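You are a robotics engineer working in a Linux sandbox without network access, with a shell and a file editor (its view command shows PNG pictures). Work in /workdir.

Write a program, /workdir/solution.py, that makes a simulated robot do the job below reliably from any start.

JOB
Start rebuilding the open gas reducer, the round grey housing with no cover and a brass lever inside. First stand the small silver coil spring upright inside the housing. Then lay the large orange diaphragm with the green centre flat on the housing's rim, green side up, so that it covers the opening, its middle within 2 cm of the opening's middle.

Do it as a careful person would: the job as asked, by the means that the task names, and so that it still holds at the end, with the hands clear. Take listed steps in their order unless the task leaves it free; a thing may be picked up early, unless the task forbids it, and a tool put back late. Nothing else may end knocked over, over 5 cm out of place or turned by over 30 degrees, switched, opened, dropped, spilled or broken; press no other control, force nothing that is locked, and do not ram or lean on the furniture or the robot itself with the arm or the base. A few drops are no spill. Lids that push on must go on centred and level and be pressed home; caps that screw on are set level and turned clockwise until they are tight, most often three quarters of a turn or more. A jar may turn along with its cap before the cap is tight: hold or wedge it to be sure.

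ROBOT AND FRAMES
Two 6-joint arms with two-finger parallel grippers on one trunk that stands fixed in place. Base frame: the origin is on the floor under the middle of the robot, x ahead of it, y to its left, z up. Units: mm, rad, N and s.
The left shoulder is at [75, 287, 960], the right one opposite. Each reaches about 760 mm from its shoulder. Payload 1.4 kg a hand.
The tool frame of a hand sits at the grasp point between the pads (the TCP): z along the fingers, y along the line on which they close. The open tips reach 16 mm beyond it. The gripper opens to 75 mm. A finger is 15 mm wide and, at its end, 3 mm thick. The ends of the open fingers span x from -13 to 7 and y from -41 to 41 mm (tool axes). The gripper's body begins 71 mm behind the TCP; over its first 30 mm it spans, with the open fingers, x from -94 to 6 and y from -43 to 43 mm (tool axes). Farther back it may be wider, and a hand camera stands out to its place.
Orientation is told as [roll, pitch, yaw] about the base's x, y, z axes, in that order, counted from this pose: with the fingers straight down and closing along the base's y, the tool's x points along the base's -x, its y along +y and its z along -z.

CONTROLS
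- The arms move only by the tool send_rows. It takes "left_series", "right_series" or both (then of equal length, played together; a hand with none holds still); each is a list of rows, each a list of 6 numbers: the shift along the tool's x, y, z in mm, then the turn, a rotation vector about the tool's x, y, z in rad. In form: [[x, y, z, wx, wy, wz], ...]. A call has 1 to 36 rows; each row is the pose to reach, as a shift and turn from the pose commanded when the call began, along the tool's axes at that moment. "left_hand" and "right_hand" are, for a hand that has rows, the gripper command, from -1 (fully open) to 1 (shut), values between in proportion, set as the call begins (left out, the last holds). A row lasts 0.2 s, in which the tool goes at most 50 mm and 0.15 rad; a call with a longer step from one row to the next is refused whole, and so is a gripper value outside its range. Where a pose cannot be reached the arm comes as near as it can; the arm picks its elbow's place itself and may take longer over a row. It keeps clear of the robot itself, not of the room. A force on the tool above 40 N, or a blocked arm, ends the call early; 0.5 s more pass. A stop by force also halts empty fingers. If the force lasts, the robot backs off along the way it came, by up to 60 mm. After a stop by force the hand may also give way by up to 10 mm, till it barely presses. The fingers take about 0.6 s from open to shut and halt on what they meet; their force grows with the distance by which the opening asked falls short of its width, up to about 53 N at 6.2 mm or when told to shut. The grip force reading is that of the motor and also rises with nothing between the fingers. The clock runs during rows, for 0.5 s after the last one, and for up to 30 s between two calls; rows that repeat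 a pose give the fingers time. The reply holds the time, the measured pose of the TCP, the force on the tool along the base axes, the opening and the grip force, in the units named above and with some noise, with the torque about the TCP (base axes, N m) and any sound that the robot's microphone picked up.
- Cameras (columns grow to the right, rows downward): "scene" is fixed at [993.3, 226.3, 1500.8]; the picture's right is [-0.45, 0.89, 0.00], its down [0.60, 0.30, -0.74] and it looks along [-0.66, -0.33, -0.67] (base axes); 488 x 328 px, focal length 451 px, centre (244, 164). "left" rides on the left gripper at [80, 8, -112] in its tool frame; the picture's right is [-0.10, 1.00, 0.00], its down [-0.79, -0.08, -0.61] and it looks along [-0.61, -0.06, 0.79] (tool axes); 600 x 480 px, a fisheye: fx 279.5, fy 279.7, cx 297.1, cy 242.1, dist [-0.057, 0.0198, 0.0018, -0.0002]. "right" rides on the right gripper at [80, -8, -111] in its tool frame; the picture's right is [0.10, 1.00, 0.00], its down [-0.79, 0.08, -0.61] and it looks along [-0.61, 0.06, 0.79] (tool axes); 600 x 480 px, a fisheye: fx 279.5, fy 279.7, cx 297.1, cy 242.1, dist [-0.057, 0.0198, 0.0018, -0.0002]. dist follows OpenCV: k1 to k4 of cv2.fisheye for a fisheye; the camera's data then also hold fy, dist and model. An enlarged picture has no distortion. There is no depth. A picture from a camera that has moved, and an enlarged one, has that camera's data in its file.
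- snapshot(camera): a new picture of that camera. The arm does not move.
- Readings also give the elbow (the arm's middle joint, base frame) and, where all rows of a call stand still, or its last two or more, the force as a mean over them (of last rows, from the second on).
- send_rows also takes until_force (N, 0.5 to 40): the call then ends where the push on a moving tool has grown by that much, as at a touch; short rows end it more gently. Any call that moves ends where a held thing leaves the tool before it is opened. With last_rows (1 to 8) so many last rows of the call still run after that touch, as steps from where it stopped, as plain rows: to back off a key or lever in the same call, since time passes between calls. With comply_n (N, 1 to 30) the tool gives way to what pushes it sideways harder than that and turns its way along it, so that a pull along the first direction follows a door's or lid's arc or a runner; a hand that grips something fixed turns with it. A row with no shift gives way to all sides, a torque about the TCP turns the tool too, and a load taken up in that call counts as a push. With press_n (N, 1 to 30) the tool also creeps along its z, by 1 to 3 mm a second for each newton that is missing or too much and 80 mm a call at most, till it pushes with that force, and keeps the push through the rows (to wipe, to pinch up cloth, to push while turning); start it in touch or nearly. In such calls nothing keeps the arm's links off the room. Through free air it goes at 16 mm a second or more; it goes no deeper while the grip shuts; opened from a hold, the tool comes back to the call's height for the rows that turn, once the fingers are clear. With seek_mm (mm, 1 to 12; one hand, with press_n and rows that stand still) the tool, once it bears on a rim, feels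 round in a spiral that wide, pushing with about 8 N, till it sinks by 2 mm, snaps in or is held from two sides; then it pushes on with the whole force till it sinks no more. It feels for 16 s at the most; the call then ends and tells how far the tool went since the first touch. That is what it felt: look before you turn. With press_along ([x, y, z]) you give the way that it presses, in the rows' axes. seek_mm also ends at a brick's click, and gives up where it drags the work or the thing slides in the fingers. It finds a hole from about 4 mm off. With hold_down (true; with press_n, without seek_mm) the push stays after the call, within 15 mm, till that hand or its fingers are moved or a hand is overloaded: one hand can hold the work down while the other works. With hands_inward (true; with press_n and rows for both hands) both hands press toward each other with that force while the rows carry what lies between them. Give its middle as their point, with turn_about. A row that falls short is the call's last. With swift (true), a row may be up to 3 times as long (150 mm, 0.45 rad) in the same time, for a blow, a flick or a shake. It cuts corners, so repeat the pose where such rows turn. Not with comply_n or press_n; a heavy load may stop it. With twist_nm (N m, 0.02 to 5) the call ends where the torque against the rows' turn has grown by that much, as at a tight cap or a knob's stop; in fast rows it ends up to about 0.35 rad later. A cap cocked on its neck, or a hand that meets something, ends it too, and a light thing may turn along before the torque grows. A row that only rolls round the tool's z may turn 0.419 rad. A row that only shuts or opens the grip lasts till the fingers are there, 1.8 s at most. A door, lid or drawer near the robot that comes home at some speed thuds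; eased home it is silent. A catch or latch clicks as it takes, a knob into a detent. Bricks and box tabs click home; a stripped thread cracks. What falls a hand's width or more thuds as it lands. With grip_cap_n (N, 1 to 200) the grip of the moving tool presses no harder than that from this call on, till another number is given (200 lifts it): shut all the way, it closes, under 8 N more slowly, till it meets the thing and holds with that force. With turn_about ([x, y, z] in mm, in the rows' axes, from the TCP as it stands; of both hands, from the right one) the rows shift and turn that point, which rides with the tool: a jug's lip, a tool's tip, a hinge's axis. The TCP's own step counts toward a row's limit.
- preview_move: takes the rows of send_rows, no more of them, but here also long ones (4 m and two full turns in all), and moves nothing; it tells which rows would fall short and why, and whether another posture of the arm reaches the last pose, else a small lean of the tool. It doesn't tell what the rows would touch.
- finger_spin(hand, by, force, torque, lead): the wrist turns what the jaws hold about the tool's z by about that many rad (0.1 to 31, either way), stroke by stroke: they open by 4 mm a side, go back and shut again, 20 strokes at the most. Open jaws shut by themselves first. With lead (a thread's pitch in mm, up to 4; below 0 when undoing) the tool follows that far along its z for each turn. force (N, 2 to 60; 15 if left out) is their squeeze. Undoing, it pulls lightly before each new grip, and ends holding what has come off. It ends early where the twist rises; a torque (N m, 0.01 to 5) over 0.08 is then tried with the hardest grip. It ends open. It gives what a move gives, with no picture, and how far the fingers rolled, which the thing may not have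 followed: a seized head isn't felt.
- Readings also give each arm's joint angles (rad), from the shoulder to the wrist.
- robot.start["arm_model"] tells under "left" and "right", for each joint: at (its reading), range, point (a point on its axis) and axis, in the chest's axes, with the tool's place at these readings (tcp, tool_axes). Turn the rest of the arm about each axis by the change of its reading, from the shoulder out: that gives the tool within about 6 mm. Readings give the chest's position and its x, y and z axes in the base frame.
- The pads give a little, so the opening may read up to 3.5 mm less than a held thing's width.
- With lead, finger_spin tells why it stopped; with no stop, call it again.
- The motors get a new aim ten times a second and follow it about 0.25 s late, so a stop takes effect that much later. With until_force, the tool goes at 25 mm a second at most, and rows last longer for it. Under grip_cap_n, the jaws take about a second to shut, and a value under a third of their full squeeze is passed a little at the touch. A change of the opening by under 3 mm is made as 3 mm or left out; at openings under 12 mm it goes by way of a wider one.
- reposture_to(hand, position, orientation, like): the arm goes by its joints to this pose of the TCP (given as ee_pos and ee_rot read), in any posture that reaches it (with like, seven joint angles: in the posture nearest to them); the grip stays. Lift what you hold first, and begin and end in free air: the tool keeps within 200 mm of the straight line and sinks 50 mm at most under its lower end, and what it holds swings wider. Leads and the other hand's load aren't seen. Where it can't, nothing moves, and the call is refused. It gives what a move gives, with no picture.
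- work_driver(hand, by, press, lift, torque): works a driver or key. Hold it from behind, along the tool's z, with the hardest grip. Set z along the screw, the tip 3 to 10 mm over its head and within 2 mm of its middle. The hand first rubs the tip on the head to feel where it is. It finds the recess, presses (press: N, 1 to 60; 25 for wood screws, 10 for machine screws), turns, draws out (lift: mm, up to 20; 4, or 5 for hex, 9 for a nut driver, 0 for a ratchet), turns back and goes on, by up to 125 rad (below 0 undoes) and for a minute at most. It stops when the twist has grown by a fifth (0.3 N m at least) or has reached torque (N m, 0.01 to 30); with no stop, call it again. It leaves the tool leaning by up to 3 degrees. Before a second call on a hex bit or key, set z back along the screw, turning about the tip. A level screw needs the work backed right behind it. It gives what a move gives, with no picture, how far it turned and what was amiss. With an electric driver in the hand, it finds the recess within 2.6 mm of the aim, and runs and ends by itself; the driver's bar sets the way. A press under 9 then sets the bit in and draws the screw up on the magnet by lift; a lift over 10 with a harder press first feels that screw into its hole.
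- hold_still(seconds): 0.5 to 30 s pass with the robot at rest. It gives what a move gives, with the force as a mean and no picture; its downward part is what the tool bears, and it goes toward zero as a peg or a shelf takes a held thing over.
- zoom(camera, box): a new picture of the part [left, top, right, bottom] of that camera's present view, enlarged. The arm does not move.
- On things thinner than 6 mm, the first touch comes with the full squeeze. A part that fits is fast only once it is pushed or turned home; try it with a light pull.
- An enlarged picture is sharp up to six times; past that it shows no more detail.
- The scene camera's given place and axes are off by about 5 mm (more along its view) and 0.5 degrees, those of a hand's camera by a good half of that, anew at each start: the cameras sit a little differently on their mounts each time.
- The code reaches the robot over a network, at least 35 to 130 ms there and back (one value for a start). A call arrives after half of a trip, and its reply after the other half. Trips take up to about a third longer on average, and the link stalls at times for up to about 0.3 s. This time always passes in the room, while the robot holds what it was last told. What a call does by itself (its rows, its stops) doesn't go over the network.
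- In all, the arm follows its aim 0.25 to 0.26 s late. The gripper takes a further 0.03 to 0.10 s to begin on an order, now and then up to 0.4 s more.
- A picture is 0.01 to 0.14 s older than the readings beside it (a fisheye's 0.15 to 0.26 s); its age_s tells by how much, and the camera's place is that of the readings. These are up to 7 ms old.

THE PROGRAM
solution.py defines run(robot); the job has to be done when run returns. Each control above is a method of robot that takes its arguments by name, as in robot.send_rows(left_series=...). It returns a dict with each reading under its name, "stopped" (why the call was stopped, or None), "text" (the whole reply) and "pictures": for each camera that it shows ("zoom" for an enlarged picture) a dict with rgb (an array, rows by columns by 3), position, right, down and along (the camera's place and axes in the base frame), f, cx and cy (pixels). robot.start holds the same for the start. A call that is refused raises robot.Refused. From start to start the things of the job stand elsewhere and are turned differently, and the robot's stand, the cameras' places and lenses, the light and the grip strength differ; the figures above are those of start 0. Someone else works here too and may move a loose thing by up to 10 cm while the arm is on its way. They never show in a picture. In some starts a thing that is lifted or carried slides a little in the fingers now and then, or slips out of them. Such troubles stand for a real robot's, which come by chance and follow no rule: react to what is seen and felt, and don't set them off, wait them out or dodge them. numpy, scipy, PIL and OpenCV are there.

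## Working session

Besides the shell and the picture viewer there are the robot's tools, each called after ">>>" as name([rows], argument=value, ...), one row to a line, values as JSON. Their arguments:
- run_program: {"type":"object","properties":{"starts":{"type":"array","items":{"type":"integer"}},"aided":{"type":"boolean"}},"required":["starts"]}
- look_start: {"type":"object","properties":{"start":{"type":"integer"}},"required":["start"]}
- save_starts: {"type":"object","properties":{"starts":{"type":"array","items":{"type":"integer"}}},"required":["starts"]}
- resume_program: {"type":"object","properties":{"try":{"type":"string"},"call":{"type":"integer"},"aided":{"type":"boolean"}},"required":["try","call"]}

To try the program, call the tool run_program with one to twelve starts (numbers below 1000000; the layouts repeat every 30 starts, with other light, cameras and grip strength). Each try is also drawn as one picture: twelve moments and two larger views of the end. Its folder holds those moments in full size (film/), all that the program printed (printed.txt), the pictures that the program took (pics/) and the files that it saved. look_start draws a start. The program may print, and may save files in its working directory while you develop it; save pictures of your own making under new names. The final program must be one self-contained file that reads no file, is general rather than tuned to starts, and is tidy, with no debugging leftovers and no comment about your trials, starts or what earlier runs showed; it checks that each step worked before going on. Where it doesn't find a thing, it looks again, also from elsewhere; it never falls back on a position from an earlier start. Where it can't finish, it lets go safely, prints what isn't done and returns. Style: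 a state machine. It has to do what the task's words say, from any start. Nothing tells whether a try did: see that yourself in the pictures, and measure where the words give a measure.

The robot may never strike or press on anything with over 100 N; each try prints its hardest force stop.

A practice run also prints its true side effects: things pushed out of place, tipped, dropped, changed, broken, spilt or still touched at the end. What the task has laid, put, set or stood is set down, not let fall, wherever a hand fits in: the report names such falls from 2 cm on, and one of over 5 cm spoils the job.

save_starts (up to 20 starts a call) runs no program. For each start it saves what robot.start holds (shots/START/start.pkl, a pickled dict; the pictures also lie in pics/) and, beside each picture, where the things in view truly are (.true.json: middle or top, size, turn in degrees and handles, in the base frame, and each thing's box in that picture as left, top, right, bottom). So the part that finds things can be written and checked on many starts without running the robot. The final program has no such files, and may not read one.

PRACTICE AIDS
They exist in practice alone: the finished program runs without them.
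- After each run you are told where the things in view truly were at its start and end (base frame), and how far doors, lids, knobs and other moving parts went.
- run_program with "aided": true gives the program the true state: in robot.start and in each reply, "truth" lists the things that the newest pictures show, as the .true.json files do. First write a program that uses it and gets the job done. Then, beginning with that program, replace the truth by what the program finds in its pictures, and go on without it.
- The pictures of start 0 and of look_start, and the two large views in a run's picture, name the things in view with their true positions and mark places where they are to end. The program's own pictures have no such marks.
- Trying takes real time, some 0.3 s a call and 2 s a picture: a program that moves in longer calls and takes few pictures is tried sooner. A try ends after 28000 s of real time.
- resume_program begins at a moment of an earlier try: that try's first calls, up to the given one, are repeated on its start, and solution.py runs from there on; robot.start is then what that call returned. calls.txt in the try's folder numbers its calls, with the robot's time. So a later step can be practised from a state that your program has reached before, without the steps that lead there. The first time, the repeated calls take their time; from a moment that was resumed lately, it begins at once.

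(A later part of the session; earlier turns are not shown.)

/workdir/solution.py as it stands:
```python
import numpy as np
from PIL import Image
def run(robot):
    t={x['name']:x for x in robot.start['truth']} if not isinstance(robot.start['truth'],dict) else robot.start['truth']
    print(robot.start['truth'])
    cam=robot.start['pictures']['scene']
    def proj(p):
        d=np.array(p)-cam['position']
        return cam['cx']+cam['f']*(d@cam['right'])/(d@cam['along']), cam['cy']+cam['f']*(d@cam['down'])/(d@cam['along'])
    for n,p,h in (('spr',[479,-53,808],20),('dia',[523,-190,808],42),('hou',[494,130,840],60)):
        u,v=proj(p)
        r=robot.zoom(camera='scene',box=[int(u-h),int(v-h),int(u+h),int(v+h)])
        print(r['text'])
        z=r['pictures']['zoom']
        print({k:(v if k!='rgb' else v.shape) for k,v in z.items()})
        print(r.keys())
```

>>> run_program(starts=[0], aided=true)

```text
start 0: the program ran to its end; ended at 0 s after 3 calls; force stops 0; side effects: none; picture: runs/003_start0/film.png
truly, at the start (base frame, mm): idle spring middle [479.0, -53.0, 808.0], turned -96.0 degrees; reducer two top [494.0, 130.0, 830.0], turned 89.0 degrees; orange diaphragm middle [523.0, -190.0, 808.0], turned -47.0 degrees; open reducer rim top [494.0, 130.0, 854.0], turned 124.0 degrees; reducer valve lever middle [494.0, 118.0, 840.0], turned to -0.0 degrees (shut 0.0, open 14.0); flat gas reducer middle [488.0, 146.0, 827.0], turned 89.0 degrees
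truly, at the end (base frame, mm): idle spring middle [479.0, -53.0, 808.0], turned -96.0 degrees; reducer two top [494.0, 130.0, 830.0], turned 89.0 degrees; orange diaphragm middle [523.0, -190.0, 808.0], turned -47.0 degrees; open reducer rim top [494.0, 130.0, 854.0], turned 124.0 degrees; reducer valve lever middle [494.0, 118.0, 840.0], turned to -0.0 degrees (shut 0.0, open 14.0); flat gas reducer middle [488.0, 146.0, 827.0], turned 89.0 degrees
truly, parts that move: reducer valve lever turns from 0 (shut) to 14 (open) degrees: -0 at the start, -0 to -0 on the way, -0 at the end
[{'name': 'idle spring', 'centre': [479.0, -53.0, 808.0], 'size': [17.0, 17.0, 17.0], 'yaw': -96.0, 'tilt': 0, 'foot_top_z': [800.0, 817.0]}, {'name': 'reducer two', 'top': [494.0, 130.0, 830.0], 'size': [99.0, 99.0], 'yaw': 89.0}, {'name': 'orange diaphragm', 'centre': [523.0, -190.0, 808.0], 'size': [138.0, 138.0, 17.0], 'yaw': -47.0, 'tilt': 0, 'foot_top_z': [800.0, 817.0]}, {'name': 'open reducer rim', 'top': [494.0, 130.0, 854.0], 'size': [152.0, 152.0], 'yaw': 124.0}, {'name': 'reducer valve lever', 'centre': [494.0, 118.0, 840.0], 'moves': 'turns', 'axis': [-1.0, 0.01, 0.0], 'pivot': [494.0, 115.0, 839.0], 'now': -0.0, 'shut_open': [0.0, 14.0]}, {'name': 'flat gas reducer', 'centre': [488.0, 146.0, 827.0], 'size': [176.0, 207.0, 55.0], 'yaw': 89.0, 'tilt': 0, 'foot_top_z': [800.0, 855.0]}]
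8.20 times; it has an f, cx and cy of its own
{'position': array([ 993.3,  226.3, 1500.8]), 'right': array([-0.4468,  0.8946,  0.    ]), 'down': array([ 0.5987,  0.299 , -0.7431]), 'along': array([-0.6648, -0.332 , -0.6692]), 'f': 3694.8, 'cx': 334.2, 'cy': -336.2, 'age_s': 0.039, 'rgb': (328, 488, 3)}
dict_keys(['stopped', 'text', '8.20 times; it has an f, cx and cy of its own', 'truth', 'pictures'])
3.90 times; it has an f, cx and cy of its own
{'position': array([ 993.3,  226.3, 1500.8]), 'right': array([-0.4468,  0.8946,  0.    ]), 'down': array([ 0.5987,  0.299 , -0.7431]), 'along': array([-0.6648, -0.332 , -0.6692]), 'f': 1759.4, 'cx': 556.4, 'cy': -43.0, 'age_s': 0.05, 'rgb': (328, 488, 3)}
dict_keys(['stopped', 'text', '3.90 times; it has an f, cx and cy of its own', 'truth', 'pictures'])
2.73 times; it has an f, cx and cy of its own
{'position': array([ 993.3,  226.3, 1500.8]), 'right': array([-0.4468,  0.8946,  0.    ]), 'down': array([ 0.5987,  0.299 , -0.7431]), 'along': array([-0.6648, -0.332 , -0.6692]), 'f': 1231.6, 'cx': 36.3, 'cy': -84.7, 'age_s': 0.05, 'rgb': (328, 488, 3)}
dict_keys(['stopped', 'text', '2.73 times; it has an f, cx and cy of its own', 'truth', 'pictures'])
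```

```bash
cd /workdir; ls -R runs/003_start0 | head -50; cat runs/003_start0/calls.txt; cat > mont.py <<'EOF'
import sys
from PIL import Image, ImageDraw
out=sys.argv[1]; n=int(sys.argv[2]); sc=float(sys.argv[3]); fs=sys.argv[4:]
ims=[Image.open(f).convert('RGB') for f in fs]
ims=[i.resize((int(i.width*sc),int(i.height*sc)),Image.LANCZOS) for i in ims]
w=max(i.width for i in ims);h=max(i.height for i in ims)
im=Image.new('RGB',(w*n,h*((len(ims)+n-1)//n)))
d=ImageDraw.Draw(im)
for k,i in enumerate(ims):
    im.paste(i,(w*(k%n),h*(k//n)))
    d.text((w*(k%n)+3,h*(k//n)+3),fs[k].replace('runs/','').replace('/pics','')[-40:],fill=(255,255,0))
im.save(out)
EOF
python3 mont.py pics/m.png 2 1.5 runs/003_start0/pics/*zoom*.png
```

```text
runs/003_start0:
calls.txt
film
film.png
pics
printed.txt
solution.py

runs/003_start0/film:
00_0s.png
01_0s.png
02_0s.png
03_0s.png
04_0s.png
05_0s.png
06_0s.png
07_0s.png
08_0s.png
09_0s.png
10_0s.png
11_0s.png

runs/003_start0/pics:
000_left.json
000_left.png
000_right.json
000_right.png
000_scene.json
000_scene.png
001_zoom.json
001_zoom.png
002_zoom.json
002_zoom.png
003_zoom.json
003_zoom.png
1 0.1 s zoom
2 0.2 s zoom
3 0.3 s zoom
```

View /workdir/pics/m.png

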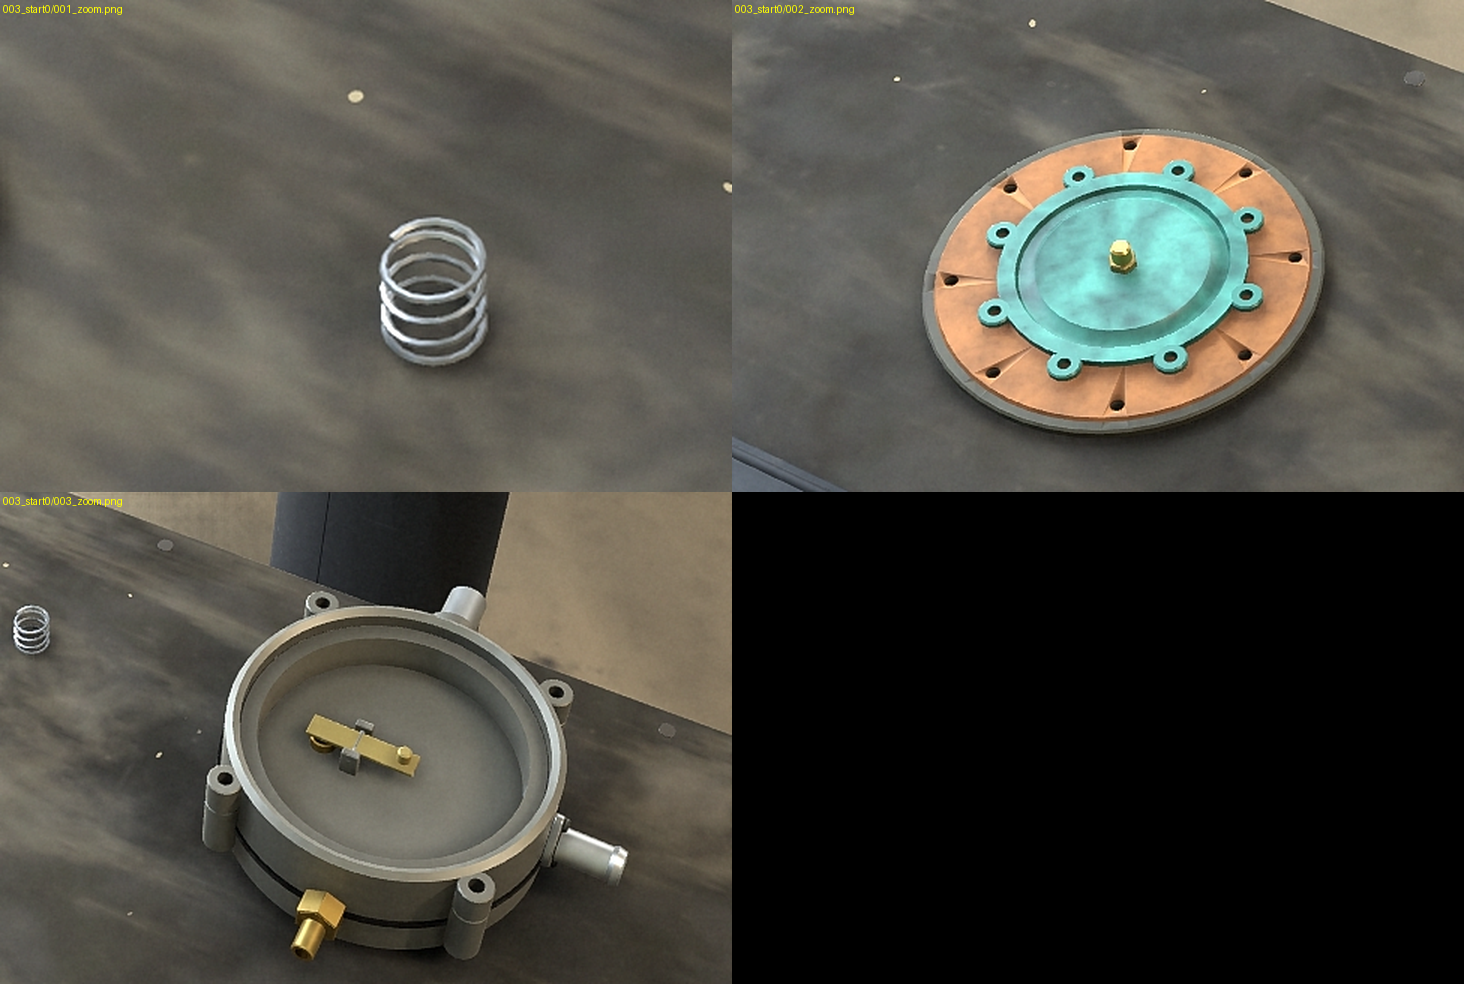

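```bash
cd /workdir; cat > kin.py <<'EOF'
import numpy as np, pickle, json
from scipy.spatial.transform import Rotation as Rot
R0=np.diag([-1.,1,-1])
def fk(m,q):
    R=np.eye(3);p=np.zeros(3);pts=[];ax=[]
    for a,pt,d in zip(np.array(m['axis']),np.array(m['point']),np.array(q)-m['at']):
        pts.append(R@pt+p);ax.append(R@a)
        if not a.any(): continue
        Ri=Rot.from_rotvec(a/np.linalg.norm(a)*d).as_matrix()
        p=R@(pt-Ri@pt)+p;R=R@Ri
    return R@np.array(m['tcp'])+p+[0,0,960],R@np.array(m['tool_axes']).T,np.array(pts)+[0,0,960],np.array(ax)
if __name__=='__main__':
    d=pickle.load(open('shots/0/start.pkl','rb'))
    m=d['arm_model']['right']
    for q4 in (1.45,2.,2.5,2.7,2.8,2.9,3.05):
        q=list(m['at']);q[3]=q4
        p,R,pts,ax=fk(m,q);print(q4,np.linalg.norm(pts[4]-pts[1]))
    def need(r,z,L=500):
        for th in range(0,80):
            t=np.radians(th)
            h=r-20-(240.6*np.sin(t)-43*np.cos(t));v=z+240.6*np.cos(t)+43*np.sin(t)-960
            if np.hypot(h,v)<L: return th
        return 99
    for s in range(30):
        t={x['name']:x for x in json.load(open(f'shots/{s}/pics/000_scene.true.json'))['things']}
        o=[]
        for n,k,z in (('idle spring','centre',850),('orange diaphragm','centre',850),('open reducer rim','top',890)):
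            p=t[n][k]
            o.append([need(np.hypot(p[0]-60,p[1]-y),z) for y in (300,-300)])
        print(s,o,'spring',min(max(o[0][i],o[2][i]) for i in (0,1)),'dia',min(max(o[1][i],o[2][i]) for i in (0,1)))
EOF
python3 kin.py
```

```text
1.45 424.7497202390715
2.0 329.134704440696
2.5 220.59548896644986
2.7 172.97840524919
2.8 148.5156451166262
2.9 123.71071357222903
3.05 86.05248821991896
0 [[21, 7], [51, 5], [5, 38]] spring 21 dia 38
1 [[32, 0], [50, 7], [0, 34]] spring 32 dia 34
2 [[33, 0], [30, 15], [2, 55]] spring 33 dia 30
3 [[23, 0], [43, 9], [0, 52]] spring 23 dia 43
4 [[21, 0], [39, 12], [19, 35]] spring 21 dia 35
5 [[23, 0], [35, 17], [0, 40]] spring 23 dia 35
6 [[5, 9], [47, 0], [6, 49]] spring 6 dia 47
7 [[28, 0], [42, 14], [0, 38]] spring 28 dia 38
8 [[20, 5], [37, 0], [18, 46]] spring 20 dia 37
9 [[17, 0], [30, 7], [0, 43]] spring 17 dia 30
10 [[25, 0], [53, 12], [8, 21]] spring 21 dia 21
11 [[19, 0], [67, 0], [1, 31]] spring 19 dia 31
12 [[38, 2], [68, 0], [19, 36]] spring 36 dia 36
13 [[28, 0], [11, 0], [0, 32]] spring 28 dia 11
14 [[25, 16], [60, 14], [5, 49]] spring 25 dia 49
15 [[19, 0], [55, 0], [4, 38]] spring 19 dia 38
16 [[18, 0], [42, 0], [0, 38]] spring 18 dia 38
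17 [[1, 0], [26, 0], [0, 35]] spring 1 dia 26
18 [[12, 0], [27, 6], [0, 33]] spring 12 dia 27
19 [[4, 12], [28, 0], [0, 38]] spring 4 dia 28
20 [[18, 0], [26, 10], [2, 43]] spring 18 dia 26
21 [[1, 4], [24, 0], [0, 59]] spring 1 dia 24
22 [[18, 0], [63, 4], [13, 33]] spring 18 dia 33
23 [[16, 18], [53, 22], [18, 48]] spring 18 dia 48
24 [[38, 0], [47, 8], [0, 32]] spring 32 dia 32
25 [[24, 0], [57, 0], [5, 53]] spring 24 dia 53
26 [[23, 0], [44, 13], [3, 36]] spring 23 dia 36
27 [[23, 0], [38, 13], [0, 26]] spring 23 dia 26
28 [[29, 4], [74, 8], [9, 40]] spring 29 dia 40
29 [[47, 15], [99, 6], [1, 29]] spring 29 dia 29
```

```bash
cd /workdir; cat > base_x.py <<'EOF'
import numpy as np, json, pickle
from scipy.spatial.transform import Rotation as Rot
np.set_printoptions(precision=2,suppress=True,linewidth=160)
R0=np.diag([-1.,1,-1])
BASE={'left':np.array([60.,300]),'right':np.array([60.,-300])}
def rotm(e): return Rot.from_euler('xyz',e).as_matrix()@R0
def lean(side,p,tilt,dyaw=0):
    d=np.array(p[:2])-BASE[side]
    return rotm([0,-np.radians(tilt),np.arctan2(d[1],d[0])+np.radians(dyaw)])
class Arm:
    def __init__(s,robot,side):
        s.r=robot;s.side=side;s.take(robot.start);s.cp=s.p.copy();s.cR=s.R.copy()
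    def take(s,o):
        s.o=o
        s.p=np.array(o[s.side+'_ee_pos']);s.R=rotm(o[s.side+'_ee_rot']);s.f=np.array(o[s.side+'_force']);s.w=o[s.side+'_width']
    def go(s,p,R=None,step=30,hold=1,grip=None,**kw):
        R=s.cR if R is None else R
        d=s.cR.T@(np.array(p)-s.cp);w=Rot.from_matrix(s.cR.T@R).as_rotvec()
        n=int(max(1,np.ceil(np.linalg.norm(d)/step),np.ceil(np.linalg.norm(w)/0.12)))
        rows=[list(np.r_[d,w]*k/n) for k in range(1,n+1)]+[list(np.r_[d,w])]*hold
        a={s.side+'_series':rows,**kw}
        if grip is not None:a[s.side+'_hand']=grip
        o=s.r.send_rows(**a);s.take(o);s.cp=np.array(p,float);s.cR=R
        print(s.side,'t',o['time'],'cmd',s.cp,'err',s.p-s.cp,'rot',np.degrees(Rot.from_matrix(s.R@s.cR.T).as_rotvec()),'F',s.f,'w',s.w,o[s.side+'_gripper_force'],o['stopped'],list(o.get('pictures',{})))
        return o
def proj(cam,p):
    d=np.array(p)-cam['position']
    x,y,z=d@cam['right'],d@cam['down'],d@cam['along']
    if 'dist' in cam:
        r=np.hypot(x,y);t=np.arctan2(r,z);k=cam['dist'];td=t*(1+k[0]*t**2+k[1]*t**4+k[2]*t**6+k[3]*t**8)
        return cam['cx']+cam['f']*td*x/r,cam['cy']+cam['fy']*td*y/r
    return cam['cx']+cam['f']*x/z,cam['cy']+cam['f']*y/z
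def zoom_at(robot,name,cam,p,h):
    u,v=proj(cam,p)
    return robot.zoom(camera=name,box=[int(u-h),int(v-h),int(u+h),int(v+h)])
EOF
cat base_x.py > solution.py; cat >> solution.py <<'EOF'
def run(robot):
    t={x['name']:x for x in robot.start['truth']}
    S=np.array(t['idle spring']['centre']);D=np.array(t['orange diaphragm']['centre']);H=np.array(t['open reducer rim']['top'])
    sc=robot.start['pictures']['scene']
    r=Arm(robot,'right');l=Arm(robot,'left')
    o=r.go(S+[0,0,100],lean('right',S,15))
    print(o['text'])
    o=r.go(S+[0,0,45],lean('right',S,15),grip=0)
    zoom_at(robot,'scene',sc,r.p,40)
    c=robot.snapshot(camera='right')['pictures']['right']
    zoom_at(robot,'right',c,S,50)
    robot.zoom(camera='right',box=[200,140,400,300])
    o=r.go(D+[0,0,60],lean('right',D,15),grip=1,hold=4)
    c=robot.snapshot(camera='right')['pictures']['right']
    robot.zoom(camera='right',box=[200,140,400,300])
    zoom_at(robot,'scene',sc,r.p,40)
    o=l.go(H+[0,0,100],lean('left',H,15))
    o=l.go(H+[0,0,50],lean('left',H,15))
    c=robot.snapshot(camera='left')['pictures']['left']
    zoom_at(robot,'left',c,H,110)
    zoom_at(robot,'scene',sc,l.p,40)
EOF
```

```text
(no output)
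```

>>> run_program(starts=[0], aided=true)

```text
start 0: the program ran to its end; ended at 11 s after 15 calls; force stops 0; side effects: none; picture: runs/004_start0/film.png
truly, at the start (base frame, mm): idle spring middle [479.0, -53.0, 808.0], turned -96.0 degrees; reducer two top [494.0, 130.0, 830.0], turned 89.0 degrees; orange diaphragm middle [523.0, -190.0, 808.0], turned -47.0 degrees; open reducer rim top [494.0, 130.0, 854.0], turned 124.0 degrees; reducer valve lever middle [494.0, 118.0, 840.0], turned to -0.0 degrees (shut 0.0, open 14.0); flat gas reducer middle [488.0, 146.0, 827.0], turned 89.0 degrees
truly, at the end (base frame, mm): idle spring middle [458.0, -4.0, 808.0], turned -83.0 degrees; reducer two top [494.0, 130.0, 830.0], turned 89.0 degrees; orange diaphragm middle [523.0, -190.0, 808.0], turned -47.0 degrees; open reducer rim top [494.0, 130.0, 854.0], turned 124.0 degrees; reducer valve lever middle [494.0, 118.0, 840.0], turned to -0.0 degrees (shut 0.0, open 14.0); flat gas reducer middle [488.0, 146.0, 827.0], turned 89.0 degrees; thread tape spool middle [695.0, -240.0, 813.0], turned -80.0 degrees; teal solenoid coil middle [695.0, -352.0, 825.0], turned -125.0 degrees; black knurled idle screw middle [757.0, -281.0, 912.0], turned 168.0 degrees; black-lidded gas reducer middle [833.0, -268.0, 857.0], turned 168.0 degrees; hex key middle [675.0, -481.0, 807.0], turned -88.0 degrees; knurled coil nut middle [755.0, -410.0, 811.0], turned -90.0 degrees; floral cloth middle [818.0, 78.0, 804.0], its own corners [[634.0, 284.0, 801.0], [649.0, -130.0, 801.0], [993.0, -130.0, 801.0], [977.0, 294.0, 801.0]], 84% lying open; cotton waste wad middle [722.0, 408.0, 820.0]; green screwdriver middle [712.0, -566.0, 817.0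], turned -107.0 degrees
truly, parts that move: reducer valve lever turns from 0 (shut) to 14 (open) degrees: -0 at the start, -0 to -0 on the way, -0 at the end
right t 2.4 cmd [479. -53. 908.] err [-1.4 -1.3  4.3] rot [-0.13 -0.22 -0.38] F [2.1 0.8 0.5] w 75.0 0.1 None []
time: 2.4
left_ee_pos: [258.1, 91.3, 1011.3]
left_ee_rot: [0.002, -0.007, -0.002]
left_force: [-0.2, -0.4, 0.3]
left_wrist_torque: [0.01, 0.03, 0.01]
left_width: 75.0
left_gripper_force: 0.1
left_joint angles: [0.714, 0.185, 0.0, 1.497, 1.456, 1.576, 0.712]
left_elbow: [112.0, 254.9, 1219.0]
right_ee_pos: [477.6, -54.3, 912.3]
right_ee_rot: [-0.004, -0.264, 0.527]
right_force: [2.1, 0.8, 0.5]
right_wrist_torque: [0.01, 0.03, -0.06]
right_width: 75.0
right_gripper_force: 0.1
right_joint angles: [0.534, 0.815, 0.0, 0.935, 1.126, 1.576, 0.005]
right_elbow: [243.0, -192.0, 1141.0]
right joints allow a turn about the tool's z of: [2.094, -2.094]
chest position: [0.1, -0.0, 960.0]
chest axes: [[1.0, 0.0, 0.0], [0.0, 1.0, 0.0], [0.0, 0.0, 1.0]]
right t 3.6 cmd [479. -53. 853.] err [2.5 0.4 7.9] rot [ 0.31 -0.96 -0.27] F [0.1 0.6 2.6] w 37.9 0.0 None []
right t 6.6 cmd [ 523. -190.  868.] err [-2.5 -0.4 -8.5] rot [-0.4   0.95 -0.  ] F [ 1.3  0.4 -2.7] w 0.0 40.9 None []
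left t 9.6 cmd [494. 130. 954.] err [-2.4  0.5  4.5] rot [ 0.05 -0.34  0.35] F [-6.3  1.8 -2.4] w 75.0 0.1 None []
left t 10.8 cmd [494. 130. 904.] err [ 0.1 -0.3  3. ] rot [ 0.05 -0.34  0.35] F [ 4.  -0.9  1. ] w 75.0 0.1 None []
```

```bash
cd /workdir; cat runs/004_start0/calls.txt; python3 mont.py pics/m.png 3 1 $(ls runs/004_start0/pics/*.png | grep -v 000_)
```

```text
1 2.4 s send_rows
2 3.6 s send_rows
3 3.7 s zoom
4 3.8 s snapshot
5 3.9 s zoom
6 4.0 s zoom
7 6.6 s send_rows
8 6.7 s snapshot
9 6.8 s zoom
10 7.0 s zoom
11 9.6 s send_rows
12 10.8 s send_rows
13 11.0 s snapshot
14 11.1 s zoom
15 11.2 s zoom
```

View /workdir/pics/m.png

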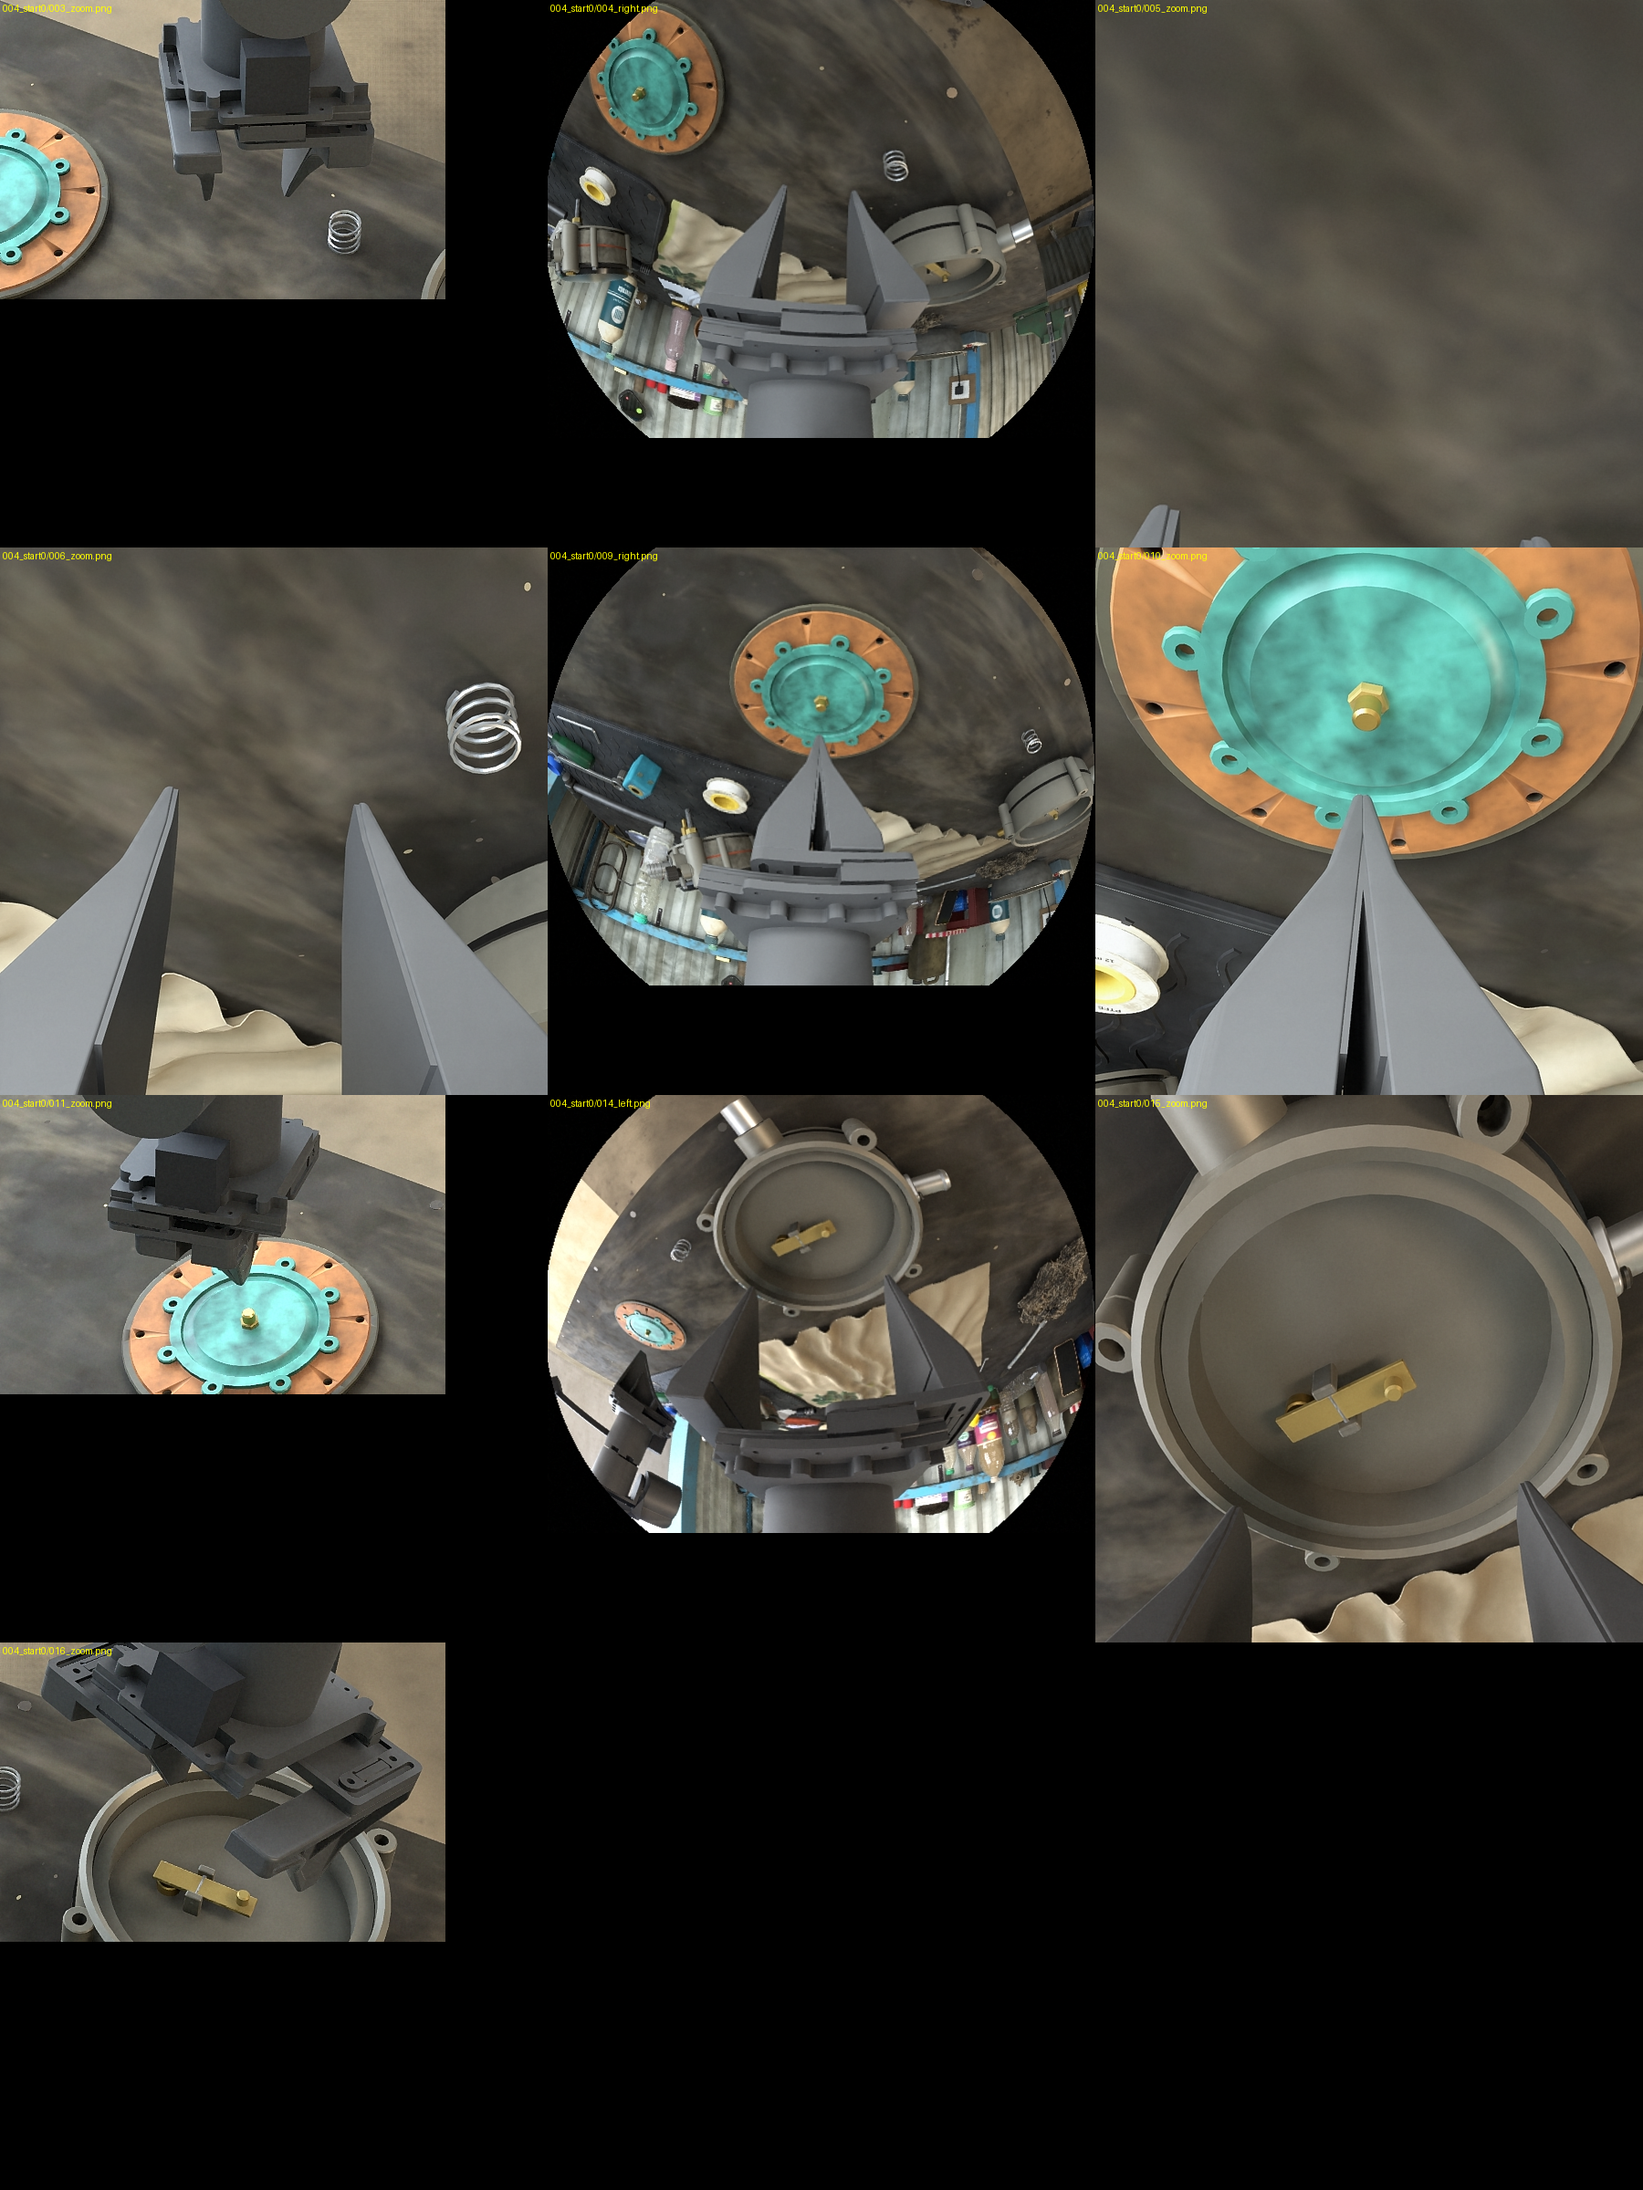

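```bash
cd /workdir; cat base_x.py > solution.py; cat >> solution.py <<'EOF'
def run(robot):
    t={x['name']:x for x in robot.start['truth']}
    S=np.array(t['idle spring']['centre']);D=np.array(t['orange diaphragm']['centre']);H=np.array(t['open reducer rim']['top'])
    sc=robot.start['pictures']['scene']
    r=Arm(robot,'right');l=Arm(robot,'left')
    P=np.array([560,-200,1100.])
    y=sc['position']-P;y/=np.linalg.norm(y)
    z=np.array([0.5,-0.6,-0.6]);z-=y*(z@y);z/=np.linalg.norm(z)
    R=np.c_[np.cross(y,z),y,z]
    o=r.go(P,R,grip=1,hold=3)
    o=zoom_at(robot,'scene',sc,r.p,30)
    pickle.dump((r.p,r.R,o['pictures']['zoom']),open('side.pkl','wb'))
    o=r.go([400,-220,950],lean('right',D,20),grip=-1)
    o=r.go([450,-205,850],lean('right',D,42),grip=-1,hold=3)
    o=robot.snapshot(camera='right');c=o['pictures']['right']
    print(o['truth'])
    D=np.array({x['name']:x for x in o['truth']}['orange diaphragm']['centre'])
    zoom_at(robot,'right',c,D,110)
    zoom_at(robot,'right',c,D,40)
    o=r.go([400,-220,950],lean('right',D,20),grip=-1)
    o=l.go(H+[0,0,100],lean('left',H,0))
    o=l.go(H+[70,-20,50],lean('left',H,0),hold=3)
    o=robot.snapshot(camera='left');c=o['pictures']['left']
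    zoom_at(robot,'left',c,H,150)
EOF
```

```text
(no output)
```

>>> run_program(starts=[0], aided=true)

```text
start 0: the program ran to its end; ended at 14 s after 12 calls; force stops 0; side effects: none; picture: runs/005_start0/film.png
truly, at the start (base frame, mm): idle spring middle [479.0, -53.0, 808.0], turned -96.0 degrees; reducer two top [494.0, 130.0, 830.0], turned 89.0 degrees; orange diaphragm middle [523.0, -190.0, 808.0], turned -47.0 degrees; open reducer rim top [494.0, 130.0, 854.0], turned 124.0 degrees; reducer valve lever middle [494.0, 118.0, 840.0], turned to -0.0 degrees (shut 0.0, open 14.0); flat gas reducer middle [488.0, 146.0, 827.0], turned 89.0 degrees
truly, at the end (base frame, mm): idle spring middle [479.0, -53.0, 808.0], turned -96.0 degrees; reducer two top [494.0, 130.0, 830.0], turned 89.0 degrees; orange diaphragm middle [523.0, -190.0, 808.0], turned -47.0 degrees; open reducer rim top [494.0, 130.0, 854.0], turned 124.0 degrees; reducer valve lever middle [494.0, 118.0, 840.0], turned to -0.0 degrees (shut 0.0, open 14.0); flat gas reducer middle [488.0, 146.0, 827.0], turned 89.0 degrees; thread tape spool middle [695.0, -240.0, 813.0], turned -80.0 degrees; teal solenoid coil middle [695.0, -352.0, 825.0], turned -125.0 degrees; black knurled idle screw middle [757.0, -281.0, 912.0], turned 168.0 degrees; hex key middle [675.0, -481.0, 807.0], turned -88.0 degrees; floral cloth middle [818.0, 78.0, 804.0], its own corners [[634.0, 284.0, 801.0], [649.0, -130.0, 801.0], [993.0, -130.0, 801.0], [977.0, 294.0, 801.0]], 84% lying open; knurled coil nut middle [755.0, -410.0, 811.0], turned -90.0 degrees; cotton waste wad middle [722.0, 408.0, 820.0]; black-lidded gas reducer middle [833.0, -268.0, 857.0], turned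 168.0 degrees
truly, parts that move: reducer valve lever turns from 0 (shut) to 14 (open) degrees: -0 at the start, -0 to -0 on the way, -0 at the end
6   0.43] F [-2.6 -2.2 -2. ] w 0.0 40.3 None []
right t 7.3 cmd [ 400. -220.  950.] err [ 3.1 -0.3  4.5] rot [ 0.21 -0.89 -0.19] F [ 0.8 -0.4  1.7] w 75.0 0.0 None []
right t 9.3 cmd [ 450. -205.  850.] err [2.4 0.6 4.4] rot [ 0.34 -0.15  0.03] F [ 0.6 -0.5  0.6] w 75.0 0.0 None []
[{'name': 'idle spring', 'centre': [479.0, -53.0, 808.0], 'size': [17.0, 17.0, 17.0], 'yaw': -96.0, 'tilt': 0, 'foot_top_z': [800.0, 817.0]}, {'name': 'reducer two', 'top': [494.0, 130.0, 830.0], 'size': [99.0, 99.0], 'yaw': 89.0}, {'name': 'orange diaphragm', 'centre': [523.0, -190.0, 808.0], 'size': [138.0, 138.0, 17.0], 'yaw': -47.0, 'tilt': 0, 'foot_top_z': [800.0, 817.0]}, {'name': 'open reducer rim', 'top': [494.0, 130.0, 854.0], 'size': [152.0, 152.0], 'yaw': 124.0}, {'name': 'thread tape spool', 'centre': [695.0, -240.0, 813.0], 'size': [56.0, 53.0, 16.0], 'yaw': -80.0, 'tilt': 0, 'foot_top_z': [805.0, 821.0]}, {'name': 'teal solenoid coil', 'centre': [695.0, -352.0, 825.0], 'size': [36.0, 51.0, 40.0], 'yaw': -125.0, 'tilt': 0, 'foot_top_z': [805.0, 844.0]}, {'name': 'reducer valve lever', 'centre': [494.0, 118.0, 840.0], 'moves': 'turns', 'axis': [-1.0, 0.01, 0.0], 'pivot': [494.0, 115.0, 839.0], 'now': -0.0, 'shut_open': [0.0, 14.0]}, {'name': 'flat gas reducer', 'centre': [488.0, 146.0, 827.0], 'size': [176.0, 207.0, 55.0], 'yaw': 89.0, 'tilt': 0, 'foot_top_z': [800.0, 855.0]}, {'name': 'black knurled idle screw', 'centre': [757.0, -281.0, 912.0], 'size': [19.0, 18.0, 32.0], 'yaw': 168.0, 'tilt': 61, 'foot_top_z': [896.0, 928.0]}, {'name': 'hex key', 'centre': [675.0, -481.0, 807.0], 'size': [87.0, 28.0, 4.0], 'yaw': -88.0, 'tilt':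 0, 'foot_top_z': [805.0, 809.0]}, {'name': 'knurled coil nut', 'centre': [755.0, -410.0, 811.0], 'size': [22.0, 19.0, 13.0], 'yaw': -90.0, 'tilt': 0, 'foot_top_z': [805.0, 818.0]}, {'name': 'black-lidded gas reducer', 'centre': [833.0, -268.0, 857.0], 'size': [171.0, 127.0, 188.0], 'yaw': 168.0, 'tilt': 61, 'foot_top_z': [756.0, 959.0]}, {'name': 'green screwdriver', 'centre': [712.0, -566.0, 817.0], 'size': [201.0, 24.0, 28.0], 'yaw': -107.0, 'tilt': 30, 'foot_top_z': [799.0, 835.0]}]
right t 11.2 cmd [ 400. -220.  950.] err [-1.  0.  1.] rot [-0.2  -0.34  0.  ] F [-3.2  0.1 -2.4] w 75.0 0.1 None []
left t 13.2 cmd [494. 130. 954.] err [-81.  -12.8  20.4] rot [-0.33 -1.04  7.18] F [-5.2  3.3 -3. ] w 75.0 0.1 None []
left t 14.0 cmd [564. 110. 904.] err [-136.1    4.9   58.4] rot [-0.28 -0.87  7.18] F [-12.3   4.5  -4.6] w 75.0 0.1 None []
```

```bash
cd /workdir; ls runs/005_start0 runs/005_start0/pics | tr '\n' ' '; head -1 runs/005_start0/printed.txt; cat > tmp.py <<'EOF'
exec(open('base_x.py').read())
import cv2,glob
p,R,c=pickle.load(open(glob.glob('runs/005_start0/**/side.pkl',recursive=True)[0],'rb'))
im=cv2.resize(c['rgb'],None,fx=2,fy=2,interpolation=cv2.INTER_CUBIC)
im=np.clip(255*(im/255.)**0.6,0,255).astype(np.uint8)
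for x in range(-30,31,10):
  for z in range(-40,21,10):
    u,v=proj(c,p+R@[x,0,z]);cv2.circle(im,(int(2*u),int(2*v)),2,(255,0,0) if (x,z)!=(0,0) else (0,255,0),-1)
cv2.imwrite('pics/a.png',im[...,::-1])
EOF
python3 tmp.py; python3 mont.py pics/m.png 2 1 pics/a.png $(ls runs/005_start0/pics/*zoom.png | sed -n 2,3p)
```

```text
runs/005_start0: calls.txt film film.png pics printed.txt side.pkl solution.py  runs/005_start0/pics: 000_left.json 000_left.png 000_right.json 000_right.png 000_scene.json 000_scene.png 002_zoom.json 002_zoom.png 006_right.json 006_right.png 007_zoom.json 007_zoom.png 008_zoom.json 008_zoom.png 013_left.json 013_left.png 014_zoom.json 014_zoom.png right t 3.8 cmd [ 560. -200. 1100.] err [-4.1 -0.3 -0.8] rot [-0.38  0.6   0.43] F [-2.6 -2.2 -2. ] w 0.0 40.3 None []
```

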